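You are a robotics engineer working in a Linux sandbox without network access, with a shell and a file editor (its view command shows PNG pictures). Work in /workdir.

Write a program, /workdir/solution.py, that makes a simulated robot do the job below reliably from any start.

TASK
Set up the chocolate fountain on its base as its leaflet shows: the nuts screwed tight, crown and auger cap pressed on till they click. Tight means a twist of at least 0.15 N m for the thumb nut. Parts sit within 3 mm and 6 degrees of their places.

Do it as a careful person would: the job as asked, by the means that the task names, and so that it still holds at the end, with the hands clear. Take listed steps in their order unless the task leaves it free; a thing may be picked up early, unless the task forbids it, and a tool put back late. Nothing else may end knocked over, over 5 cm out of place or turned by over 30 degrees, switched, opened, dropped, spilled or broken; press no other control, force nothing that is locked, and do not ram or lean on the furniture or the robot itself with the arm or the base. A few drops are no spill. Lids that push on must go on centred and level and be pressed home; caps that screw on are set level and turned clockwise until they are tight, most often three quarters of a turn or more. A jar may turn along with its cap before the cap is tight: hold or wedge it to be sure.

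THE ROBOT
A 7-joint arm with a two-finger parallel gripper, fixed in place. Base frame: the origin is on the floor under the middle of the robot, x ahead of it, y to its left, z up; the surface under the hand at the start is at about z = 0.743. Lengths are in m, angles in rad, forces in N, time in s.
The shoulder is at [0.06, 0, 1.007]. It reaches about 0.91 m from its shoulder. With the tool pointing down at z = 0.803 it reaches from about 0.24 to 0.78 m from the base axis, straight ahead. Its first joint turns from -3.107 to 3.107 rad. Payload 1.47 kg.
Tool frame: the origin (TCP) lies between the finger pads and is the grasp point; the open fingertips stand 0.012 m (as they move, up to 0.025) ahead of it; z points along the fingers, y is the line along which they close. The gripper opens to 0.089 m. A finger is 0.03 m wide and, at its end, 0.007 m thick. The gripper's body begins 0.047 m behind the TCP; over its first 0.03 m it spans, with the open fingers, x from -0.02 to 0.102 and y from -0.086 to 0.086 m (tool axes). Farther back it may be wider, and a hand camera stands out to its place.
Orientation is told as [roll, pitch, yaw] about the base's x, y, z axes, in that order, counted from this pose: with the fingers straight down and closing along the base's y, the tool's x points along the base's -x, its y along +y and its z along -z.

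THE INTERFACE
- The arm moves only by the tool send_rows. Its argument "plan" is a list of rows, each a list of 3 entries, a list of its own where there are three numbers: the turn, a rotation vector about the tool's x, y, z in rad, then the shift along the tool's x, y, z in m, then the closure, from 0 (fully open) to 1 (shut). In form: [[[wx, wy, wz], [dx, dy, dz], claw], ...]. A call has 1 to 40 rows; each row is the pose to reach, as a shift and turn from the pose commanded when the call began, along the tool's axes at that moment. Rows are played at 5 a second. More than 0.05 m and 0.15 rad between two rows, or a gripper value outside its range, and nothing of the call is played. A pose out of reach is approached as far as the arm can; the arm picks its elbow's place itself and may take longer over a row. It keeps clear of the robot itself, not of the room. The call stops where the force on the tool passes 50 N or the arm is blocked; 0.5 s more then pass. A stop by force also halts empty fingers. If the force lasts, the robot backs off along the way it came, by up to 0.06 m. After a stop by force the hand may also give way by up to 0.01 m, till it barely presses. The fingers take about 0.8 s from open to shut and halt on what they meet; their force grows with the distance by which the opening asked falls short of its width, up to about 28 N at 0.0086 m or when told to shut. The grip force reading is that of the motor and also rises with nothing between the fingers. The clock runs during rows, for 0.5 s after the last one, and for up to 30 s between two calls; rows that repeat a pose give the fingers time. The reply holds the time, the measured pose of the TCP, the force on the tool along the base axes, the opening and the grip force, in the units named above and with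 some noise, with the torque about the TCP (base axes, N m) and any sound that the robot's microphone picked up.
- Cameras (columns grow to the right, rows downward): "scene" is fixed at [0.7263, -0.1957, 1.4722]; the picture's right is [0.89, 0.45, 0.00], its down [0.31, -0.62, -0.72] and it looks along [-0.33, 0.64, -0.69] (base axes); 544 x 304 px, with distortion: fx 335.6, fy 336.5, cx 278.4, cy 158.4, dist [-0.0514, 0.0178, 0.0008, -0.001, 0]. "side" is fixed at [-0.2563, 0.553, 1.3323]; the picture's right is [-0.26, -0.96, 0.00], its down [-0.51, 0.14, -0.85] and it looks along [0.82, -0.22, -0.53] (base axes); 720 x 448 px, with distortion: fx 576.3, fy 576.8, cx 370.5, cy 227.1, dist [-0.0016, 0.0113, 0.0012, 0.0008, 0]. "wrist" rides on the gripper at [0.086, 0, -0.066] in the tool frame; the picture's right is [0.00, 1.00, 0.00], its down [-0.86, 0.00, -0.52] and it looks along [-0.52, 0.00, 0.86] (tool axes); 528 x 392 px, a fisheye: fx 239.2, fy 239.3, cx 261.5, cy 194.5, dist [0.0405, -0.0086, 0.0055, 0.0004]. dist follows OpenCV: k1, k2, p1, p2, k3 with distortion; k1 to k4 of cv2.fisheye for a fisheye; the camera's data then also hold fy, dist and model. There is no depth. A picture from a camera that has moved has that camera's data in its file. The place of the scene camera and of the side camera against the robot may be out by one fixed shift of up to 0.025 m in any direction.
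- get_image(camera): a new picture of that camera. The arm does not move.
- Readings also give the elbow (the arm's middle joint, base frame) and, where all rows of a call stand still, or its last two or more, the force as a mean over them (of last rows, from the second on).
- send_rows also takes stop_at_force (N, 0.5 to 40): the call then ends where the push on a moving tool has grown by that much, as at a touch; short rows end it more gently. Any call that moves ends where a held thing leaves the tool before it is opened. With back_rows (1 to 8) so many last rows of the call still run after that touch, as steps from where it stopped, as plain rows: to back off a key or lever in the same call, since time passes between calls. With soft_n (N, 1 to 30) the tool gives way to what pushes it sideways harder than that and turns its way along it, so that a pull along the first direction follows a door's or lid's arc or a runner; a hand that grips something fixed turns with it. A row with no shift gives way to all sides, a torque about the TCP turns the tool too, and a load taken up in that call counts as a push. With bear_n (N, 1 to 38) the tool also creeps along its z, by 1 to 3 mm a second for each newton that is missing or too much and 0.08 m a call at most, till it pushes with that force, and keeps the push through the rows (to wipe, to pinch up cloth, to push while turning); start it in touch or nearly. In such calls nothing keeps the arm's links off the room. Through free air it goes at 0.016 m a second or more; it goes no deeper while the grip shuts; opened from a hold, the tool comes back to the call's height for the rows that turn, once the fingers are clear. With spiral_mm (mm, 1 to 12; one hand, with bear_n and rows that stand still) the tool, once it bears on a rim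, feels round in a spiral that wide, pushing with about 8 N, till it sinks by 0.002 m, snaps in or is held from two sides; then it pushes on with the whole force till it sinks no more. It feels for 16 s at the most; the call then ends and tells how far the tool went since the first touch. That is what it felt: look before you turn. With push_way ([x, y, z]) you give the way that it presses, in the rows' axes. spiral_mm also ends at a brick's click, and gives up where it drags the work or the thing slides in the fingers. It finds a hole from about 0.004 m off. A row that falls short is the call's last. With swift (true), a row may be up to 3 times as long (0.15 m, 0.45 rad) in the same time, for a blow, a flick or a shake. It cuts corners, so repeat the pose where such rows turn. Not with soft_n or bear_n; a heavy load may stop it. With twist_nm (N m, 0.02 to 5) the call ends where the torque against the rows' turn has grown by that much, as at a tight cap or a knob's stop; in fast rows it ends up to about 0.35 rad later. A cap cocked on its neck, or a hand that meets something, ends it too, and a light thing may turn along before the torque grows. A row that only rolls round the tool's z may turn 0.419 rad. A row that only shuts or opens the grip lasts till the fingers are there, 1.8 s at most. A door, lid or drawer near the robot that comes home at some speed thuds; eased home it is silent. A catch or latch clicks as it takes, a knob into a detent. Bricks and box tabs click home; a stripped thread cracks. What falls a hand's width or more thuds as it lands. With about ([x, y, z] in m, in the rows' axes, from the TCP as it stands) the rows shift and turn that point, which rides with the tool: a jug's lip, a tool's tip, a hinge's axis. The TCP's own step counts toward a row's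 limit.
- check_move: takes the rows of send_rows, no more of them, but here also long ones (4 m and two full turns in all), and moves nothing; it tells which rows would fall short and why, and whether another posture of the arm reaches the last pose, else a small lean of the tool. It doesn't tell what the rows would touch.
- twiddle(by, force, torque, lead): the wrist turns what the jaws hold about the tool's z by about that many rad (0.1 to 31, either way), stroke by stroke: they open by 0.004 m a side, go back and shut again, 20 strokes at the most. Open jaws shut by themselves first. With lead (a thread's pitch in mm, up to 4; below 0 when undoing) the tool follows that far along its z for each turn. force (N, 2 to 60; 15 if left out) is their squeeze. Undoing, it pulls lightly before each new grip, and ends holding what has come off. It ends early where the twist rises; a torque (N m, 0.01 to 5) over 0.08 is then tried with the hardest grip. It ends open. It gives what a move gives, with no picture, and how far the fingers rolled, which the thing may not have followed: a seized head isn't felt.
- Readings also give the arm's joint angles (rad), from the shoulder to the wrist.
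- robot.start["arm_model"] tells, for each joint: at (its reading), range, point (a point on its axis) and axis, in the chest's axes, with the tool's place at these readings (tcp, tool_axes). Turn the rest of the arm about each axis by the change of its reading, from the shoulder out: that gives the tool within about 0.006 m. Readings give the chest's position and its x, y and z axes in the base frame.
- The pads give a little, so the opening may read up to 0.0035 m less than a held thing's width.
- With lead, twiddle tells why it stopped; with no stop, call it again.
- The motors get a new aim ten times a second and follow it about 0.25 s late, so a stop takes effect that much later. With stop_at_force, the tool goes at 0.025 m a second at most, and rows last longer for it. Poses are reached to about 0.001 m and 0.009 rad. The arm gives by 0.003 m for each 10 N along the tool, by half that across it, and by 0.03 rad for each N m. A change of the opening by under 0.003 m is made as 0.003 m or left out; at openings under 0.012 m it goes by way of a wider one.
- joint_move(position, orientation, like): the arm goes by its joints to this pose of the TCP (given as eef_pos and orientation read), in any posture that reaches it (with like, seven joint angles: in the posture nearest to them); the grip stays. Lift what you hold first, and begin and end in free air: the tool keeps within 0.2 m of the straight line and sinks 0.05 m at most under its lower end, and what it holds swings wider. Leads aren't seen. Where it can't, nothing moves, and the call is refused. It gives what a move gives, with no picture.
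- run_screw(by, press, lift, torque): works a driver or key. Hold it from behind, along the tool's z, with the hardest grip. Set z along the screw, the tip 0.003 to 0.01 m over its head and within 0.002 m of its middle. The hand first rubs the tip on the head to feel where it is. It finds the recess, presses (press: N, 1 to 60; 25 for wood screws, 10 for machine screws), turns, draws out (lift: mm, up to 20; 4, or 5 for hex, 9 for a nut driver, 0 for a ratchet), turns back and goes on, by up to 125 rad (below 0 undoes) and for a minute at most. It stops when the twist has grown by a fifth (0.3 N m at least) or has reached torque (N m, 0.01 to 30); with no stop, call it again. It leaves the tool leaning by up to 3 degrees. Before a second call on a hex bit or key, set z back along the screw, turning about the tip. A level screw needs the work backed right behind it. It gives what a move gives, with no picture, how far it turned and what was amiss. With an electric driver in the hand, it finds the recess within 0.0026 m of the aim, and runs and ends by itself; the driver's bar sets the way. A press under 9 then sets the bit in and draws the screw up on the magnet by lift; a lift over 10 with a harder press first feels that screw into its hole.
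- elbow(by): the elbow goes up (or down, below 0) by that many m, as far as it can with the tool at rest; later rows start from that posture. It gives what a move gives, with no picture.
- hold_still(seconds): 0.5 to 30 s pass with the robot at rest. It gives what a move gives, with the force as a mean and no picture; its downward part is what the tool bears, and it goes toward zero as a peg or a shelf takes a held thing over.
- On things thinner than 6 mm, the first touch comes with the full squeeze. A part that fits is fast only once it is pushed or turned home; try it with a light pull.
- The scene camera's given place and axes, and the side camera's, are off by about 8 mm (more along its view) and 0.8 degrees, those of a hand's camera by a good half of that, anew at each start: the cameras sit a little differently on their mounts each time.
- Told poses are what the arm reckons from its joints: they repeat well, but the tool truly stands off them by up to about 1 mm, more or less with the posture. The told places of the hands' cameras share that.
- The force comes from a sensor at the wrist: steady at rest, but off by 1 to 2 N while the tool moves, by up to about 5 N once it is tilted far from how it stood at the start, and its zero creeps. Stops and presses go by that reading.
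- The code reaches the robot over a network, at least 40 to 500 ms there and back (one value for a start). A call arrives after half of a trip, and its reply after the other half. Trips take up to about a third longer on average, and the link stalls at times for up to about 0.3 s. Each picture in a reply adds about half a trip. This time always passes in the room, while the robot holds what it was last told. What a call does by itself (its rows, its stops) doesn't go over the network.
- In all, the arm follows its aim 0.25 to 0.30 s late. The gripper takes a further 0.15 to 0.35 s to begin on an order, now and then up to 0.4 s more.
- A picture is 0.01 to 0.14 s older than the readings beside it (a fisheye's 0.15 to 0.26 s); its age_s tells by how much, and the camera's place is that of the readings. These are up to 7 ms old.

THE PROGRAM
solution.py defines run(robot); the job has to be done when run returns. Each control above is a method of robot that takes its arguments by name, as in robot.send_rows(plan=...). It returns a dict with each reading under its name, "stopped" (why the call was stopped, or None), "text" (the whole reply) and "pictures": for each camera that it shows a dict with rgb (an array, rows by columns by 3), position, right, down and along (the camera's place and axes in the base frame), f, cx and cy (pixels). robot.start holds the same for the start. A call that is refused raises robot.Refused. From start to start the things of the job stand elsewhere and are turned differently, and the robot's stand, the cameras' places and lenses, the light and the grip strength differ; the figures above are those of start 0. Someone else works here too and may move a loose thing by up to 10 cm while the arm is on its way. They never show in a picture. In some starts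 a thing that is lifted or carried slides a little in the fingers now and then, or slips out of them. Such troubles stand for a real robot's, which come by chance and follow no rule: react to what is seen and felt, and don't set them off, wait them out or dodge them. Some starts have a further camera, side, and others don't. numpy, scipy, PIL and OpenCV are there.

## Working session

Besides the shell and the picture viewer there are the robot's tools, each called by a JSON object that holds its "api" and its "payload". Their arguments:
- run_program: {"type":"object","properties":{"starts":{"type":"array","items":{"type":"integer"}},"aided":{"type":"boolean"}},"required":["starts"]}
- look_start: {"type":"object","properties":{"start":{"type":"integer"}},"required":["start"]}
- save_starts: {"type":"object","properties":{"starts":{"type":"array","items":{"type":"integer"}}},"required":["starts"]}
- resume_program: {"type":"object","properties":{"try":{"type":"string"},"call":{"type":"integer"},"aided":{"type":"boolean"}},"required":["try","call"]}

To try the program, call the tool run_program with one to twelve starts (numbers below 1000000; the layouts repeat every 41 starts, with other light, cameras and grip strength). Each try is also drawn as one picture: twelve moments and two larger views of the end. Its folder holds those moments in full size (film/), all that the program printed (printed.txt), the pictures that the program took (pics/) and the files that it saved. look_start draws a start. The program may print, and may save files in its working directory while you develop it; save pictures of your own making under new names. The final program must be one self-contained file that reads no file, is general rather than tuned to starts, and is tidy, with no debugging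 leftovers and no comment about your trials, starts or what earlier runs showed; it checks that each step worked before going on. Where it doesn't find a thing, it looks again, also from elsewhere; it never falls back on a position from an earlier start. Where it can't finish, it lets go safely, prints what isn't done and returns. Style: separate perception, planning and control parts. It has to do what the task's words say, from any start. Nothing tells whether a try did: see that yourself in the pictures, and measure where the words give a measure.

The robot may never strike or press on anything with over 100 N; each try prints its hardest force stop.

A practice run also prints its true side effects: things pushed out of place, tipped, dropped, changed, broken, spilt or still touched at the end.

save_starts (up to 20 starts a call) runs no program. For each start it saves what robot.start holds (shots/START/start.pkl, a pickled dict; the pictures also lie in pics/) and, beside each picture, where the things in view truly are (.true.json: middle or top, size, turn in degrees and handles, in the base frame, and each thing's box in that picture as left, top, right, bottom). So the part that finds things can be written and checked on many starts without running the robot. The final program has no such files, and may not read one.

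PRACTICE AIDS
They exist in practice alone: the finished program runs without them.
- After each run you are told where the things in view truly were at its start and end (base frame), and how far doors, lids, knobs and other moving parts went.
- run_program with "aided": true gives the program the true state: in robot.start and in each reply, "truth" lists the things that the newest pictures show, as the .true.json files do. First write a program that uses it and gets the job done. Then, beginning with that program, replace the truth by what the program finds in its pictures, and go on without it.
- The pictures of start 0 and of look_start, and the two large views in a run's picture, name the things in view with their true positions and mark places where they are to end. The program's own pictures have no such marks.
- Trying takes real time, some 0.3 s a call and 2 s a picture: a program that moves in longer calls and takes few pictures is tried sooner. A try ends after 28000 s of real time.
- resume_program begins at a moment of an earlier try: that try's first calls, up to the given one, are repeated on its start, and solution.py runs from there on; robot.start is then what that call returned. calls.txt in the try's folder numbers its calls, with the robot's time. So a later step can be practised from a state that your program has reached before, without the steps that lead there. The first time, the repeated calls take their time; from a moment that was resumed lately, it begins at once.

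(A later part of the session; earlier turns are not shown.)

```bash
cd /workdir; cat dev/src/41_kinematics.py dev/src/42_planner.py
```

```text
# ======================================================================================
# Planning
# ======================================================================================


class Kinematics:
    """The arm's joints, for many poses at once."""

    FREE = [0, 1, 3, 4, 5, 6]  # the third joint stays at zero, which keeps the elbow up

    def __init__(self, start):
        model = start["arm_model"]
        chest = Pose(start["chest position"], np.transpose(start["chest axes"]))
        self.at = np.array(model["at"])
        self.limits = np.array(model["range"])
        self.points = chest @ model["point"]
        self.axes = unit(np.array(model["axis"]) @ chest.R.T)
        self.tool = chest @ Pose(model["tcp"], np.transpose(model["tool_axes"]))
        self.shoulder = self.points[0]

    def outward(self, point):
        """The heading from the shoulder to a point."""
        return heading_of(point - self.shoulder)

    def forward(self, joints):
        """Tool places, tool axes, joint axes and joint points for rows of joint angles."""
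        R = np.tile(np.eye(3), (len(joints), 1, 1))
        shift = np.zeros((len(joints), 3))
        axes, points = [], []
        for i in range(7):
            axes.append(R @ self.axes[i])
            points.append(R @ self.points[i] + shift)
            turn = rotation(axes[i] * (joints[:, i:i + 1] - self.at[i]))
            R = turn @ R
            shift = np.einsum("nij,nj->ni", turn, shift - points[i]) + points[i]
        return R @ self.tool.p + shift, R @ self.tool.R, np.stack(axes, 1), np.stack(points, 1)

    def inverse(self, poses, near=None):
        """Joint angles for each pose, and how awkward they are (infinite if out of reach)."""
        places = np.array([pose.p for pose in poses])
        axes = np.array([pose.R for pose in poses])
        joints = self._seed(places, axes) if near is None else np.array(near, float)
        joints = np.broadcast_to(joints, (len(poses), 7)).copy()
        for _ in range(30):
            p, R, joint_axes, joint_points = self.forward(joints)
            error = np.c_[places - p, 0.3 * rotation_vector(axes @ R.transpose(0, 2, 1))]
            if norm(error).max() < 1e-4:
                break
            jacobian = np.concatenate(
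                [np.cross(joint_axes, p[:, None] - joint_points), 0.3 * joint_axes], 2)[:, self.FREE]
            step = np.linalg.solve(jacobian @ jacobian.transpose(0, 2, 1) + 1e-4 * np.eye(6),
                                   jacobian @ error[..., None])[..., 0]
            joints[:, self.FREE] += step / np.maximum(norm(step) / 0.5, 1)[:, None]
        if near is None:
            joints = wrap(joints)
        return joints, np.where(norm(error) < 5e-4, self._awkwardness(joints), np.inf)

    def plain(self, pose, joints):
        """The posture with the elbow up that stands in for the arm's true one at a pose."""
        seed = self._seed(pose.p[None], pose.R[None])
        seed[:, 3:] = joints[3:]
        near, cost = self.inverse([pose], seed)
        return (near if np.isfinite(cost[0]) else self.inverse([pose])[0])[0]

    def _seed(self, places, axes):
        joints = np.tile([0.0, 0.1, 0.0, 1.5, 0.0, 1.2, 0.0], (len(places), 1))
        joints[:, 0] = self.outward(places - 0.2 * axes[:, :, 2])
        heading = heading_of(axes[:, :, 1]) + np.pi / 2
        joints[:, 6] = wrap(joints[:, 0] - heading)
        return joints

    def _awkwardness(self, joints):
        """Grows near a straight elbow, a straight wrist and the ends of the joints' ranges."""
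        room = np.minimum(joints - self.limits[:, 0], self.limits[:, 1] - joints).min(1)
        elbow, wrist = joints[:, 3], joints[:, 5]
        cost = (np.clip((1.0 - elbow) / 0.3, 0, None) ** 2 + np.clip((0.6 - wrist) / 0.3, 0, None) ** 2
                + np.clip((0.4 - room) / 0.3, 0, None) ** 2 + 0.1 * joints[:, 4] ** 2)
        return np.where((room > 0.06) & (elbow > 0.68) & (wrist > 0.25), cost, np.inf)


def hand_points(width, spacing):
    """Points on the edges of the hand's boxes and on their forward faces."""
    points = []
    for low, high in hand_boxes(width):
        gap = spacing if high[2] > -0.05 else 1.6 * spacing
        ticks = [np.linspace(a, b, int((b - a) / gap) + 2) for a, b in zip(low, high)]
        grid = np.stack(np.meshgrid(*ticks), -1).reshape(-1, 3)
        points.append(grid[(np.isclose(grid, low) | np.isclose(grid, high)).any(1)])
    return np.concatenate(points)


def part_points(shape):
    """Points round a part's outline and on its underside."""
    heights = np.linspace(shape.bottom, shape.top, int((shape.top - shape.bottom) / 0.02) + 2)
    radii = np.arange(0, shape.radius + MM, MM)
    points = [circle(radius, shape.bottom)[0][::4] for radius in np.arange(4 * MM, shape.radius - 5 * MM, 12 * MM)]
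    for height in heights:
        inside = radii[shape.distance(np.outer(radii, [1, 0, 0]) + height * UP) <= 1.5 * MM]
        points.append(circle(inside.max(initial=0), height)[0][::4])
    return np.concatenate(points)


def righting_lean(axis):
    """The tool's lean at which a direction in the tool frame points up."""
    return np.arctan2(axis[0], -axis[2])


class Grip:
    """How a part is held between the pads, which lie along its axis. Lengths are in mm.

    `foot` is the height on the part at which the fingertips end, `wall` the radius of a wall
    that is pinched instead of the whole part, and `leans` the tool's angles to the part's axis.
    """

    def __init__(self, width, foot, leans, squeeze=0.0, wall=0.0, across=None, lift=40, release=9):
        self.width, self.foot, self.squeeze, self.wall, self.lift = MM * np.array([width, foot, squeeze, wall, lift])
        self.leans, self.across = DEG * np.array(leans), across
        self.opening, self.release = self.width + 13 * MM, self.width + release * MM

    def variants(self):
        """Tool poses in the part's frame, the preferred first."""
        for lean in self.leans:
            across = MM * (self.across or -13 * np.clip(lean / (40 * DEG), -1, 1))
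            dip = (16 * MM + across * np.sign(lean)) * np.sin(abs(lean))
            axes = attitude(0, lean)
            for side in sorted({-self.wall, self.wall}):
                yield Pose([0, side, self.foot + dip] - axes @ [across, 0, tip_reach(self.width)], axes)

    def holds(self, width):
        return max(self.width - 5 * MM, 1.5 * MM) < width < self.width + 2.5 * MM

    def centred(self, in_hand):
        """A part's pose in the tool frame, after the pads have squared and centred it."""
        axis = in_hand.axis
        squared = in_hand.turned(np.cross(axis, unit(axis * [1, 0, 1])), in_hand @ (self.foot * UP))
        return squared.shifted([0, self.wall * np.sign(squared.p[1]) - squared.p[1], 0])


GRIPS = {
    SEAL: Grip(22, 1.8, [0, 12, -12, -24, 24], squeeze=18.5),
    AUGER: Grip(26, 104, [15, 31, 0, 45, -15], lift=60),
    TOWER: Grip(34, 137, [31, 15, 45, 0, 55]),
    NUT: Grip(21.5, 2.2, [-20], across=-5, release=6.5),
    SCREEN: Grip(3, 13.5, [45, 53], wall=68, release=7),
    TIERS[0]: Grip(55.5, 18.5, [55, 62]),
    TIERS[1]: Grip(51, 18.5, [55, 45, 62]),
    TIERS[2]: Grip(46.5, 18.5, [45, 55, 35]),
    TIERS[3]: Grip(42, 18.5, [35, 45, 25, 55]),
    CROWN: Grip(56, 8, [25, 10, 40, 0, -15]),
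    CAP: Grip(25.5, 15.5, [25, 10, 40, 0, -15]),
}
HEADINGS = np.arange(0, 360, 10) * DEG
LEANS = (-30 * DEG, 65 * DEG)  # between these the hand clears the table
RIM_OPENING = 19 * MM
PIN_TOP = 172  # mm over the bowl's floor: the top of the seated auger


class Seat:
    """Where a part belongs on the base. Lengths are in mm over the bowl's floor.

    `stops` are the heights at which the part halts on its way down, to be aimed, and `slack`
    is how much too high it may be let go. It fits again after a turn by `period`, and the arm
    needs `leeway` to turn it either way.
    """

    def __init__(self, base, shape, height, stops, slack=2, stud=None, period=0.0, leeway=0.0):
        self.base, self.shape, self.stud, self.period, self.leeway = base, shape, stud, period, leeway
        self.slack = slack * MM
        self.heights = MM * (np.array(stops) - height)
        self.place = Pose(height * MM * UP)
        if stud is not None:
            self.place = upright([0, 0, 0], stud) @ self.place.shifted([STUD_CIRCLE * MM, 0, 0])

    @property
    def pose(self):
        return self.base.pose @ self.place

    def turn(self, angle):
        self.place = self.place @ upright([0, 0, 0], angle)

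    def holds(self, thing):
        offset, tolerance = thing.pose.p - self.pose.p, {AUGER: 4, NUT: 3}.get(self.shape, 2.3) * MM
        return norm(level(offset)) < 2.5 * MM and abs(offset[2]) < tolerance and thing.pose.tilt < 5 * DEG

    def is_under(self, thing):
        """Whether a part has been seen on this seat, if not right down on it."""
        return thing.share > 0.3 and norm(level(thing.pose.p - self.pose.p)) < 4 * MM


class Planner:
    """Chooses poses and ways that the arm can take and that touch nothing."""

    def __init__(self, kinematics, scene):
        self.kinematics, self.scene = kinematics, scene

    def room(self, joints, points, ignore=()):
        """For each posture: the room that points on the tool, and the arm's links, have to the
        parts and the table, and to the surroundings."""
        p, R, axes, hinges = self.kinematics.forward(joints)
        links = np.stack([p - back * R[:, :, 2] for back in (0.2, 0.25)]
                         + [hinges[:, 4] - back * axes[:, 4] for back in (0, 0.07, 0.14, 0.21)]
                         + [hinges[:, 5] + side * axes[:, 5] for side in (-0.03, 0.03)], 1)
        cloud = np.concatenate([p[:, None] + points @ R.transpose(0, 2, 1), links], 1)
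        radii = np.r_[np.zeros(len(points)), np.full(links.shape[1], 0.045)]
        to_parts = self.scene.distance(cloud, ignore)
        to_parts[:, len(points):] += np.where(to_parts[:, len(points):] > 0.055, 1, 0)
        return (to_parts - radii).min(1), (self.scene.surroundings(cloud) - radii + (radii > 0) * 0.02).min(1)

    def costs(self, tools, width, rises=(), ignore=(), margin=1.5 * MM):
        """How bad each tool pose is, with the poses straight above it; and its joint angles."""
        joints, cost = self.kinematics.inverse(tools)
        above = joints
        for rise in rises:
            below = above
            above, more = self.kinematics.inverse([tool.shifted(rise * UP) for tool in tools], below)
            cost += np.where(np.abs(above - below).max(1) < 1.0, more / len(rises), np.inf)
        able = np.flatnonzero(np.isfinite(cost))
        if len(able):
            to_parts, to_surroundings = self.room(joints[able], hand_points(width, 7 * MM), ignore)
            cost[able] += np.where(to_parts > margin, np.clip(1 - (to_parts - margin) / 0.012, 0, None) ** 2 * 2, np.inf)
            cost[able] += np.clip(1 - to_surroundings / 0.015, 0, None) ** 2
        return cost, joints

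    def best(self, tools, width, rises=(), ignore=(), extra=0.0, margin=1.5 * MM):
        """The index of the best tool pose."""
        cost = self.costs(tools, width, rises, ignore, margin)[0] + extra
        if not np.isfinite(cost.min()):
            raise Trouble("the hand cannot get there")
        return cost.argmin()

    def viewpoint(self, target, distance, slant, heading=None, ignore=()):
        """A tool pose from which the camera sees a point, looking `slant` off the vertical."""
        outward = self.kinematics.outward(target)
        tools, extra = [], []
        for turn, change, back in itertools.product(np.arange(-165, 180, 15) * DEG, np.arange(-2, 3) * 9 * DEG, (1, 1.3)):
            sight = np.sin(slant + change) * direction(outward + turn) - np.cos(slant + change) * UP
            eye = target - back * distance * sight
            if any(other.hides(eye, target[None])[0] for other in self.scene.others(*ignore)
                   if norm(np.cross(sight, other.pose.p - eye)) < 0.2):
                continue
            axes = attitude(outward + turn, slant + change + CAMERA_PITCH - 12 * DEG)
            tools.append(Pose(eye - axes @ CAMERA_MOUNT.p, axes))
            wanted = 0.3 * turn ** 2 if heading is None else 2 * wrap(outward + turn - heading) ** 2
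            extra.append(wanted + (change / (15 * DEG)) ** 2 + 5 * (back - 1))
        if not tools:
            raise Trouble("the place is hidden")
        return tools[self.best(tools, FULL_OPENING, extra=np.array(extra), margin=15 * MM)]

    def _placing_costs(self, seat, tool_on_part, turns, thing, margin):
        """How bad it is to put a part down turned by each angle."""
        if seat is None:
            return np.zeros(len(turns))
        width = GRIPS[seat.shape].release
        rises = np.linspace(0, seat.heights[0], 3)[1:]
        return np.mean([self.costs([pose @ tool_on_part for pose in spun(seat.pose, turns + leeway)],
                                   width, rises, [thing], margin)[0]
                        for leeway in sorted({-seat.leeway, 0.0, seat.leeway})], 0)

    def grasp(self, thing, seat, near=None):
        """The tool's pose on a loose part, such that the part can also be put on its seat.

        A grasp that is like the pose `near` is preferred.
        """
        if thing.toppled:
            return self._grasp_toppled(thing, near)
        grip = GRIPS[thing.shape]
        period = seat.period if seat and seat.period else HEADINGS[1]
        matching = np.where(np.abs(wrap(HEADINGS[:, None] - HEADINGS, period)) < DEG, 0, np.inf)
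        options = []
        for rank, variant in enumerate(grip.variants()):
            picks = [pose @ variant for pose in spun(thing.pose, HEADINGS)]
            cost = self.costs(picks, grip.opening, [grip.lift, grip.lift + 0.03], [thing])[0] + 0.15 * rank
            if near:
                cost += [3 * near.gap(pick)[1] + 20 * near.gap(pick)[0] for pick in picks]
            if cost.min() < min((option[0] for option in options), default=np.inf):
                cost += (matching + self._placing_costs(seat, variant, HEADINGS, thing, -0.5 * MM)).min(1)
                options.append((cost.min(), picks[cost.argmin()]))
        cost, tool = min(options, key=lambda option: option[0], default=(np.inf, None))
        if not np.isfinite(cost):
            raise Trouble(f"no grasp of the {thing.shape.name} leads to its seat")
        return tool

    def _grasp_toppled(self, thing, near):
        """The tool's pose across a toppled part, such that leaning the hand stands it up best."""
        grip, pose = GRIPS[thing.shape], thing.pose
        waist = pose @ ((11 * MM if thing.shape is NUT else thing.shape.middle[2]) * UP)
        height = waist[2] - thing.middle[2] + thing.shape.depth(pose.tilt) - 1.5 * MM
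        headings = heading_of(pose.axis) + (HEADINGS if pose.tilt > 165 * DEG else DEG * np.array([0, 15, 165, 180, 195, 345]))
        tools, extra = [], []
        for heading, lean, across in itertools.product(headings, DEG * np.array([-20, -10, 0, 15, 30]), MM * np.array([-8, 0, 7])):
            def corner_dip(lean):
                return 16 * MM * abs(np.sin(lean)) + across * np.sin(lean)

            axes, deep = attitude(heading, lean), min((height - corner_dip(lean)) / np.cos(lean), 9 * MM)
            if deep > 1 * MM:
                axis = pose.axis @ axes
                end = np.clip(righting_lean(axis), *LEANS)
                tools.append(Pose(waist - axes @ [across, 0, tip_reach(grip.width) - deep], axes))
                extra.append(abs(righting_lean(axis) - end) / (10 * DEG) + (corner_dip(end) - deep) / (6 * MM)
                             + 8 * abs(axis[1]) + (2 * near.gap(tools[-1])[1] if near else 0))
        if not tools:
            raise Trouble(f"the {thing.shape.name} lies too flat to be taken")
        return tools[self.best(tools, grip.opening, [grip.lift, grip.lift + 0.03], [thing], np.array(extra))]

    def turn_for(self, seat, in_hand, thing):
        """By how much to turn a seat, so that the arm can put the held part on it."""
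        turns = np.arange(0, 2 * np.pi - DEG, seat.period or HEADINGS[1])
        cost = self._placing_costs(seat, in_hand.inverse(), turns, thing, -3.5 * MM)
        if not np.isfinite(cost.min()):
            raise Trouble(f"the {seat.shape.name} is held so that it cannot be put on")
        return turns[cost.argmin()]

    def parking(self, thing, in_hand):
        """A tool pose that stands the held part on a roomy spot of the mat, as upright as may be."""
        x, y = np.meshgrid(np.arange(-0.24, 0.25, 0.015), np.arange(-0.14, 0.15, 0.015))
        spots = self.scene.mat @ np.c_[x.ravel(), y.ravel(), 0 * x.ravel()]
        room = np.min([norm(level(spots - other.middle)) - other.shape.radius for other in self.scene.things], 0)
        room = np.minimum(room - thing.shape.radius, 0.05) - 0.03 * np.abs(norm(level(spots - self.kinematics.shoulder)) - 0.48)
        order = [k for k in np.argsort(-room)[:20] if room[k] > 0]
        if not order:
            raise Trouble(f"there is no room for the {thing.shape.name}")
        width, axes = GRIPS[thing.shape].release, attitude(0, np.clip(righting_lean(in_hand.axis), *LEANS))
        lowest = (np.r_[hand_points(width, 14 * MM), in_hand @ part_points(thing.shape)] @ axes[2]).min()
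        tool = Pose(-level(axes @ (in_hand @ thing.shape.middle)) - lowest * UP, axes)
        tools = [upright(spots[k], heading) @ tool for k in order for heading in HEADINGS[::2]]
        return tools[self.best(tools, width, [0.04], extra=np.repeat(-100 * room[order], len(HEADINGS[::2])))]

    def fingertips_over(self, point, width):
        """A tool pose, as upright as may be, with the fingertips a little over a point."""
        leans, headings = np.meshgrid(DEG * np.array([0, 5, 10, 15]), HEADINGS)
        axes = [attitude(heading, lean) for heading, lean in zip(headings.flat, leans.flat)]
        tools = [Pose(point + 0.01 * UP - R @ [0, 0, tip_reach(width)], R) for R in axes]
        return tools[self.best(tools, width, [0.015], extra=leans.ravel() / (5 * DEG), margin=-5 * MM)]

    def stroke(self, stud):
        """The first and last heading between which the hand can turn a nut on a stud."""
        grip, headings = GRIPS[NUT], np.arange(52, -53, -4) * DEG
        tools = [pose @ next(grip.variants()) for pose in spun(stud, headings)]
        cost, joints = self.costs(tools, grip.release, [0.025], self.scene.things)
        first, best = 0, (0.0, 0.0)
        for last in range(len(headings)):
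            if not np.isfinite(cost[last]):
                first = last + 1
            elif np.abs(joints[last] - joints[max(last - 1, first)]).max() > 0.4:
                first = last
            elif headings[first] - headings[last] > best[0] - best[1]:
                best = (headings[first], headings[last])
        return best

    def rim_path(self, angle, place):
        """Tool poses that pinch the bowl's rim and draw the base round and to a place.

        The turn is cut short if need be. Also gives the pose in which the base will end.
        """
        slope, options = 47.5 * DEG, []
        for heading, side in itertools.product(HEADINGS, (-1, 1)):
            out = direction(heading)
            along, across = -np.cos(slope) * out - np.sin(slope) * UP, side * np.cross(UP, out)
            pinch = Pose(92 * MM * out + 20.5 * MM * UP - 5 * MM * along, np.c_[across, np.cross(along, across), along])
            stations = self._base_stations(out, angle, place)
            clear = pinch.shifted(-0.04 * along)
            tools = [stations[0] @ clear] + [station @ pinch for station in stations] + [stations[-1] @ clear]
            crowded = any(norm(level(thing.pose.p - station.p)) < 0.07 + thing.shape.radius
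                          for thing in self.scene.loose for station in stations)
            options.append((tools, stations[-1], (norm(level(stations[-1].p - place)) / 0.02) ** 2 + 20 * crowded))
        cost, joints = self.costs([tool for option in options for tool in option[0]], RIM_OPENING, [0.03], self.scene.built)
        smooth = np.abs(np.diff(joints.reshape(len(options), -1, 7), axis=1)).max((1, 2)) < 0.8
        cost = np.where(smooth, cost.reshape(len(options), -1).mean(1), np.inf) + [option[2] for option in options]
        if cost.min() > 8 and abs(angle) > 25 * DEG:
            return self.rim_path(0.75 * angle, place)
        if not np.isfinite(cost.min()):
            raise Trouble("the base cannot be turned")
        return options[cost.argmin()][:2]

    def _base_stations(self, out, angle, place):
        """Poses of the base as it is drawn by the rim at `out`: it slides, turns, and slides again.

        Drawn sideways, it turns about a point on its other side; drawn in or out, it only slides.
        """
        base, pivot = self.scene.base.pose, -35 * MM * out
        turned = base.turned(angle * UP, base @ pivot)
        ways = np.array([base.R @ out, turned.R @ out])
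        slides = np.clip(np.linalg.solve(ways @ ways.T + 0.15 * np.eye(2), ways @ (place - turned.p)), -0.03, 0.03)
        slid = base.shifted(slides[0] * ways[0])
        stations = [base] + [slid.turned(part * UP, slid @ pivot) for part in np.linspace(0, angle, 6)]
        return stations + [stations[-1].shifted(slides[1] * ways[1])]

    def resting_pose(self, tool):
        """A high pose near the robot, on the tool's side."""
        joints = np.array([[self.kinematics.outward(tool.p), -0.2, 0, 1.6, 0, 1.35, 0]])
        p, R = self.kinematics.forward(joints)[:2]
        return Pose(p[0], R[0]), joints[0]

    def route(self, start, start_joints, goal, width, held=None):
        """Poses from start to goal: straight up, over by the joints, and straight down."""
        points = hand_points(width, 14 * MM)
        if held:
            points = np.r_[points, start.inverse() @ (held.pose @ part_points(held.shape))]
        goal_joints, cost = self.kinematics.inverse([goal])
        if not np.isfinite(cost[0]):
            raise Trouble("the hand cannot get there")
        rises = [0, 0.02, 0.05, 0.09, 0.14, 0.19, 0.24, 0.30, 0.36]
        ups = self._column(start, self.kinematics.plain(start, start_joints), rises)
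        downs = self._column(goal, goal_joints[0], rises)
        ends = np.minimum(*self.room(np.array([ups[0], downs[0]]), points))
        best = (-np.inf, None)
        pairs = sorted(itertools.product(range(len(ups)), range(len(downs))), key=sum)
        for detour, (a, b) in itertools.product((False, True), pairs):
            path = self._between([ups[a]] + ([self._retreat(ups[a], downs[b])] if detour else []) + [downs[b]])
            path, tilt = self._kept_upright(path, held.pose.axis @ start.R) if held else (path, 0.0)
            places = self.kinematics.forward(path)[0]
            needed = np.minimum(0.022, np.minimum(
                ends[0] - 2 * MM + 0.5 * norm(places - start.p), ends[1] - 2 * MM + 0.5 * norm(places - goal.p)))
            spare = min((np.minimum(*self.room(path, points)) - needed).min(), 0.0) - 0.012 * tilt
            if spare > best[0]:
                best = (spare, (a, b, path))
            if spare == 0:
                break
        if best[0] < -0.012:
            raise Trouble("there is no free way")
        a, b, path = best[1]
        over = [Pose(p, R) for p, R in zip(*self.kinematics.forward(path)[:2])]
        corners = [start, start.shifted(rises[a] * UP)] + over[1:-1] + [goal.shifted(rises[b] * UP), goal]
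        return [pose for here, there in itertools.pairwise(corners) for pose in line(here, there, 0.045, 0.14)]

    def _column(self, tool, joints, rises):
        """Postures for a pose and those above it, as far up as the arm reaches."""
        column = [joints]
        for rise in rises[1:]:
            joints, cost = self.kinematics.inverse([tool.shifted(rise * UP)], column[-1])
            if not np.isfinite(cost[0]):
                break
            column.append(joints[0])
        return column

    def _kept_upright(self, path, axis):
        """Bends a path, so that a held part tilts little more on the way than at the ends.

        Where the arm cannot do that, the path stays. Also gives the tilt that is then too much.
        """
        p, R = self.kinematics.forward(path)[:2]
        tilts = np.arccos(np.clip((R @ axis)[:, 2], -1, 1))
        excess = np.clip(tilts - max(tilts[0], tilts[-1]) - 8 * DEG, 0, None)
        if not excess.any():
            return path, 0.0
        righted = rotation(excess[:, None] * unit(np.cross(R @ axis, UP))) @ R
        joints, cost = self.kinematics.inverse([Pose(*pose) for pose in zip(p, righted)], path)
        if np.isfinite(cost[excess > 0]).all() and np.abs(np.diff(joints, axis=0)).max() < 0.5:
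            return joints, 0.0
        return path, excess.max()

    @staticmethod
    def _retreat(a, b):
        """A high posture near the robot, half way between two others."""
        middle = (a + b) / 2
        return np.array([middle[0], -0.3, 0, 1.65, 0, 1.3, middle[6]])

    def _between(self, stations):
        path = [stations[0]]
        for a, b in itertools.pairwise(stations):
            p, R = self.kinematics.forward(np.linspace(a, b, 9))[:2]
            gaps = np.array([Pose(p[k], R[k]).gap(Pose(p[k + 1], R[k + 1])) for k in range(8)])
            path += list(np.linspace(a, b, int(8 * (gaps / [0.04, 0.125]).max()) + 2)[1:])
```

```bash
cd /workdir; cat dev/src/50_arm.py dev/src/60_worker.py
```

```text
# ======================================================================================
# Control
# ======================================================================================


class Arm:
    """Moves the arm. Its `aim` is where the tool would stand if nothing pushed against it."""

    GIVE = 0.3 * MM  # how far to give way for each newton of sideways push

    def __init__(self, robot):
        self.robot = robot
        self.kinematics = Kinematics(robot.start)
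        self.clicks = 0
        self._read(robot.start)
        self.aim = self.pose
        self.claw = 0.0

    def _read(self, reply):
        axes = Rotation.from_euler("xyz", reply["orientation"]).as_matrix() @ np.diag([-1.0, 1.0, -1.0])
        self.pose = Pose(reply["eef_pos"], axes)
        self.force = np.array(reply["wrist_force"])
        self.torque = np.array(reply["torque"])
        self.width = reply["gripper_width"]
        self.joints = np.array(reply["joint angles"])
        self.stopped = reply["stopped"]
        self.dropped = "held thing" in (self.stopped or "")
        self.clicks += any(sound in reply["text"] for sound in ("snap", "click"))

    @staticmethod
    def claw_for(width):
        return float(np.clip(1 - width / FULL_OPENING, 0, 1))

    def play(self, poses, claws=None, **options):
        """Goes through the poses; tells whether it got to their end."""
        claws = claws or [self.claw] * len(poses)
        for first in range(0, len(poses), 40):
            part = list(zip(poses, claws))[first:first + 40]
            steps = [(self.aim.inverse() @ pose, claw) for pose, claw in part]
            plan = [[rotation_vector(step.R).tolist(), step.p.tolist(), claw] for step, claw in steps]
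            try:
                self._read(self.robot.send_rows(plan=plan, **options))
            except self.robot.Refused as refusal:
                raise Trouble(f"a move was refused ({refusal})") from None
            self.aim, self.claw = part[-1]
            if self.stopped:
                self.aim = self.pose
                return False
        return True

    def move(self, goal, step=0.04, turn=0.12, rest=1, **options):
        return self.play(line(self.aim, goal, step, turn) + [goal] * rest, **options)

    def reach(self, goal, poses=None):
        """Goes to a pose in free air, and makes up for what the tool then stands off it.

        The joints move in tiny steps, so a small miss is mostly chance and is only partly believed.
        """
        for _ in range(4):
            if not self.play((poses or line(self.aim, goal, 0.02, 0.08)) + [goal] * 2):
                return False
            distance, angle = self.pose.gap(goal)
            close = distance < 1 * MM and angle < 0.45 * DEG
            self.aim, poses = self.aim.toward(self.pose, 0.25 if close else 0.6 if distance < 2 * MM else 1), None
            if close or distance > 0.012:
                break
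        return distance < 3 * MM

    def swing(self, goal, joints):
        """Goes by the joints, through free air; tells whether that could be done."""
        angles = Rotation.from_matrix(goal.R @ np.diag([-1.0, 1.0, -1.0])).as_euler("xyz")
        try:
            self._read(self.robot.joint_move(position=goal.p.tolist(), orientation=angles.tolist(),
                                             like=joints.tolist()))
        except self.robot.Refused:
            return False
        self.aim = self.pose
        return not self.stopped

    def advance(self, shift, force=4.0, step=3 * MM):
        """Goes straight on, but stops at a touch; tells whether it touched."""
        start, way = self.aim, unit(shift)
        if self.move(start.shifted(shift), step, rest=2, stop_at_force=force):
            return False
        self.aim = start.shifted((self.pose.p - start.p) @ way * way)
        return True

    def press(self, limit, done):
        """Touches what is under the fingertips and pushes it down, ever harder, until done().

        Tells whether it got that far before the push reached its limit.
        """
        unloaded = self.force
        if not self.advance(-0.02 * UP, step=2 * MM):
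            return False
        aims, finished = [self.aim], done()
        while not finished and self.force[2] - unloaded[2] < limit and len(aims) < 40:
            aims.append(self.aim.shifted(self.GIVE * level(self.force - unloaded) - 1.5 * MM * UP))
            stopped = not self.play([aims[-1]] * 2)
            finished = done()
            if stopped:
                aims = [self.aim]
                break
        self.play(aims[::-2] + line(aims[0], aims[0].shifted(8 * MM * UP), 4 * MM))
        return finished

    def give_way(self, unloaded):
        """Takes a lasting sideways push as a sign that the aim is off, so that the next move eases it."""
        self.aim = self.aim.shifted(-0.3 * self.GIVE * level(self.force - unloaded))

    def turn_to_stop(self, point, angle, twist):
        """Turns slowly about the vertical through a point; tells whether something stopped it."""
        poses = [self.aim.turned(part * UP, point) for part in np.linspace(0, angle, int(abs(angle) / (2.3 * DEG)) + 2)]
        return not self.play(poses[1:] + poses[-1:], twist_nm=twist)

    def twist_about(self, point):
        """The torque on the tool about the vertical through a point."""
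        return (self.torque + np.cross(self.pose.p - point, self.force))[2]

    def open(self, width):
        """Asks for an opening; 0 is the hardest grip."""
        self.play([self.aim], [self.claw_for(width)])

    def rest(self, seconds=0.5):
        self._read(self.robot.hold_still(seconds=seconds))

    def picture(self, camera="wrist"):
        return self.robot.get_image(camera=camera)["pictures"][camera]


SURVEY_ROUNDS = [
    ([(-0.2, -0.09), (0, -0.09), (0.2, -0.09), (0.2, 0.1), (0, 0.1), (-0.2, 0.1)], 8 * DEG),
    ([(-0.3, 0), (-0.1, -0.15), (-0.1, 0.12), (0.1, 0.12), (0.1, -0.15), (0.3, 0)], 22 * DEG),
]
SEARCH = np.r_[np.zeros((1, 3)), 1.1 * MM * direction(DEG * np.array([0, 120, 240, 60, 180, 300])),
               2 * MM * direction(DEG * np.array([30, 150, 270, 90, 210, 330]))]


class Worker:
    """The robot's skills: to travel, look, pick up, put down and press, always checking by eye."""

    def __init__(self, robot):
        self.arm = Arm(robot)
        mat = find_mat([Picture(data) for data in robot.start["pictures"].values()])
        if mat.R[:, 1] @ (mat.p - self.arm.kinematics.shoulder) < 0:
            mat = mat @ upright([0, 0, 0], np.pi)
        self.scene = Scene(mat)
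        self.planner = Planner(self.arm.kinematics, self.scene)
        self.mount = CAMERA_MOUNT
        self.calibrated = False
        self.held = None
        self.in_hand = None  # the held part's pose in the tool frame

    # -- moving

    def held_pose(self):
        return self.arm.pose @ self.in_hand

    def travel(self, goal, width=None):
        """Goes to a pose by a free way. Empty fingers take the given opening on the way."""
        arm = self.arm
        if width is not None:
            arm.claw = arm.claw_for(width)
        for _ in range(3):
            if self.held:
                self.held.pose = self.held_pose()
            poses = self.planner.route(arm.aim, arm.joints, goal, max(arm.width, width or 0), self.held)
            if arm.reach(goal, poses):
                return
            self.check_load()
            self.untangle()
        raise Trouble(f"the arm does not get there: {arm.stopped}")

    def check_load(self):
        if self.held and (self.arm.dropped or not GRIPS[self.held.shape].holds(self.arm.width)):
            raise Trouble(f"the {self.held.shape.name} left the fingers")

    def untangle(self):
        """Rises into free air and takes a plain posture there."""
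        arm = self.arm
        self.rise(max(0.02, TABLE_Z + 0.38 - arm.pose.p[2]))
        goal, joints = self.planner.resting_pose(arm.pose)
        for elbow in (0, 0.7, -0.7):
            if arm.swing(goal, joints + [0, 0, elbow, 0, 0, 0, 0]):
                return

    def rise(self, height):
        self.arm.move(self.arm.aim.shifted(height * UP), 0.015)

    # -- looking

    def look(self):
        self.arm.rest()
        if self.held:
            self.held.pose = self.held_pose()
        return View(self.arm.picture(), self.arm.pose, self.arm.width, self.mount)

    def look_at(self, point, distance, slant, heading=None, ignore=()):
        self.travel(self.planner.viewpoint(point, distance, slant, heading, ignore), None if self.held else FULL_OPENING)
        return self.look()

    def look_round(self, point, distance, slant, turns, ignore=()):
        """Views of a point from several sides, as far as the hand gets there."""
        for turn in turns:
            try:
                yield self.look_at(point, distance, slant, self.arm.kinematics.outward(point) + turn, ignore)
            except Trouble:
                self.check_load()

    def in_the_way(self, *things):
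        """All that may hide the given things."""
        return self.scene.others(*things) + ([self.held] if self.held and self.held not in things else [])

    def survey(self, wanted):
        """Finds the base and the wanted loose parts anew, with further views while some are missing."""
        scene, views = self.scene, []
        scene.loose, scene.unknown = [], max((shape.top for shape in wanted), default=0)
        for spots, slant in SURVEY_ROUNDS:
            for spot in spots:
                try:
                    views.append(self.look_at(scene.mat @ [*spot, 0], 0.32, slant))
                except Trouble:
                    continue
            if len(views) < 2:
                continue
            if not self.calibrated:
                self.mount = calibrate(views, CAMERA_MOUNT, [4 * MM, 4 * MM, 10 * MM] + [0.012] * 3)[0]
                scene.mat_colour = colour_of_mat(scene.mat, views)
            if not self.find_fountain(views):
                continue
            if not self.calibrated:
                self.mount = calibrate(views, self.mount, [1 * MM] * 3 + [0.007] * 3, [scene.base])[0]
                self.calibrated = True
            scene.loose = detect(wanted, views, scene.top_view(views), scene.built)
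            if len(scene.loose) == len(wanted):
                break
        if not scene.built:
            raise Trouble("the base is not to be found")
        scene.unknown = max((shape.top for shape in wanted if not scene.find(shape)), default=0)

    def find_fountain(self, views):
        """Looks for the base, with all that is on it, where it was and anywhere else."""
        scene = self.scene
        found = detect([BASE], views, scene.top_view(views), [])
        if not scene.built:
            scene.built = found
            return bool(found)
        before, results = scene.base.pose, []
        for place in [before.p] + [base.pose.p for base in found]:
            carry(scene.built, before.shifted(level(place - before.p)))
            share = fit_fountain(scene.built, nearest_views(views, place), self.in_the_way(*scene.built), 6 * MM, 55 * DEG)
            results.append((share, scene.base.pose))
        share, pose = max(results, key=lambda result: result[0])
        carry(scene.built, pose if share > 0.3 else before)
        return share > 0.3

    def refind_fountain(self):
        views = []
        for view in self.look_round(self.scene.base.pose.p, 0.33, 22 * DEG, DEG * np.array([-45, 45, 0, 90, -90]),
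                                    self.scene.built):
            views.append(view)
            if len(views) > 1 and self.find_fountain(views):
                return
        raise Trouble("the base is not to be found")

    def check_fountain(self, views, ignore=()):
        """Fits the fountain to fresh views, so that it is known as the hand now stands."""
        scene = self.scene
        before = scene.base.pose
        others = [thing for thing in self.in_the_way(*scene.built) if thing not in ignore]
        if fit_fountain(scene.built, views, others) < 0.2:
            carry(scene.built, before)
            return False
        return True

    def check_held(self):
        """Takes a picture and fits the held part in it."""
        view = self.look()
        if fit_held(self.held, view) < 0.2:
            raise Trouble(f"the {self.held.shape.name} is not seen between the fingers")
        self.in_hand = view.tool.inverse() @ self.held.pose
        return view

    # -- handling

    def pick(self, thing, seat):
        """Looks twice on the way down to a loose part, grips it and lifts it a little."""
        arm, scene, grip = self.arm, self.scene, GRIPS[thing.shape]
        tool, views = self.planner.grasp(thing, seat), []
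        for height in (grip.lift + 0.03, 0.025):
            self.travel(tool.shifted(height * UP), grip.opening)
            views.append(self.look())
            if not refit(thing, views, scene.others(thing), scene.mat_colour):
                raise Trouble(f"the {thing.shape.name} is no longer where it was")
            tool = self.planner.grasp(thing, seat, near=tool)
        self.travel(tool.shifted(0.025 * UP))
        if arm.advance(tool.p - arm.pose.p, step=5 * MM) and arm.pose.p[2] > tool.p[2] + 2 * MM:
            raise Trouble(f"the fingers met something on their way to the {thing.shape.name}")
        arm.open(grip.squeeze)
        if not grip.holds(arm.width):
            arm.open(grip.opening)
            raise Trouble(f"the fingers did not close on the {thing.shape.name}")
        scene.loose.remove(thing)
        self.held, self.in_hand = thing, grip.centred(arm.pose.inverse() @ thing.pose)
        if not arm.move(arm.aim.shifted(grip.lift * UP), 0.008):
            raise Trouble(f"the {thing.shape.name} did not come up: {arm.stopped}")
        self.check_held()

    def hover(self, pose):
        """Brings the held part to a pose close by."""
        if not self.arm.reach(pose @ self.in_hand.inverse()):
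            raise Trouble(f"the {self.held.shape.name} cannot be held over its place")

    def aim_at(self, seat, height):
        """Sets the held part that high over its seat, as both are seen in one picture."""
        for _ in range(3):
            self.hover(seat.pose.shifted(height * UP))
            view = self.check_held()
            if not self.check_fountain([view]):
                raise Trouble("the fountain is not seen where it was")
            distance, angle = self.held.pose.gap(seat.pose.shifted(height * UP))
            if distance < 1.5 * MM and angle < 2 * DEG:
                break
        self.hover(seat.pose.shifted(height * UP))

    def bring(self, seat):
        """Carries the held part over its seat and aims it at each stop on the way down."""
        self.travel(seat.pose.shifted(seat.heights[0] * UP) @ self.in_hand.inverse())
        for height in seat.heights:
            self.lower_to(seat, height)
            self.aim_at(seat, height)

    def height_over(self, seat):
        return self.held_pose().p[2] - seat.pose.p[2]

    def lower_to(self, seat, height, slack=2 * MM, turns=(0.0,)):
        """Lowers the held part. Where it catches too high, it tries other turns and places."""
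        if self.height_over(seat) < height + 1 * MM:
            return
        for offset, turn in itertools.product(SEARCH, turns):
            if offset.any() or turn:
                self.rise(3 * MM)
                self.hover((seat.pose @ upright(offset, turn)).shifted(self.height_over(seat) * UP))
            self.arm.advance((height - self.height_over(seat)) * UP)
            self.check_load()
            if self.height_over(seat) < height + slack:
                return seat.turn(turn)
        raise Trouble(f"the {self.held.shape.name} does not go down")

    def release(self, rise=0.03):
        """Lets go of the held part and draws the hand up."""
        thing = self.held
        thing.pose, self.held = self.held_pose(), None
        self.scene.loose.append(thing)
        self.arm.open(GRIPS[thing.shape].release)
        if rise:
            self.rise(rise)
        return thing

    def lift_clear(self):
        """Draws the held part up off the fountain."""
        pose, base = self.held_pose(), self.scene.base.pose
        on_axis = norm(level(pose.p - base.p)) < 0.02 and len(self.scene.built) > 1
        self.rise(max(base.p[2] + (PIN_TOP + 8 if on_axis else 35) * MM - pose.p[2], 0.01))

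    def put_down(self):
        """Stands the held part on a free spot of the mat."""
        tool = self.planner.parking(self.held, self.in_hand)
        self.travel(tool.shifted(0.02 * UP))
        self.arm.advance(-0.024 * UP, step=2 * MM)
        self.release(GRIPS[self.held.shape].lift)

    def press(self, point, width, limit, done):
        """Presses on a point from above with the fingertips."""
        self.travel(self.planner.fingertips_over(point, width), width)
        return self.arm.press(limit, done)

    def fingertip_height(self):
        tool = self.arm.pose
        return (tool @ [0, 0, tip_reach(self.arm.width)])[2] - 14 * MM * abs(tool.R[2, 0])

    def sits(self, thing, seat):
        """Looks whether a part sits on its seat, from where the hand is and then from elsewhere."""
        views, top = [], seat.pose @ (thing.shape.top * UP)
        for view in itertools.chain([self.look()], self.look_round(top, 0.2, 35 * DEG, (-50 * DEG, 50 * DEG), [thing])):
            views.append(view)
            self.check_fountain([view], [thing])
            if fit_seated(thing, seat.pose, views, self.in_the_way(thing), 0.012) > 0.25 and seat.holds(thing):
                return True
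        return False
```

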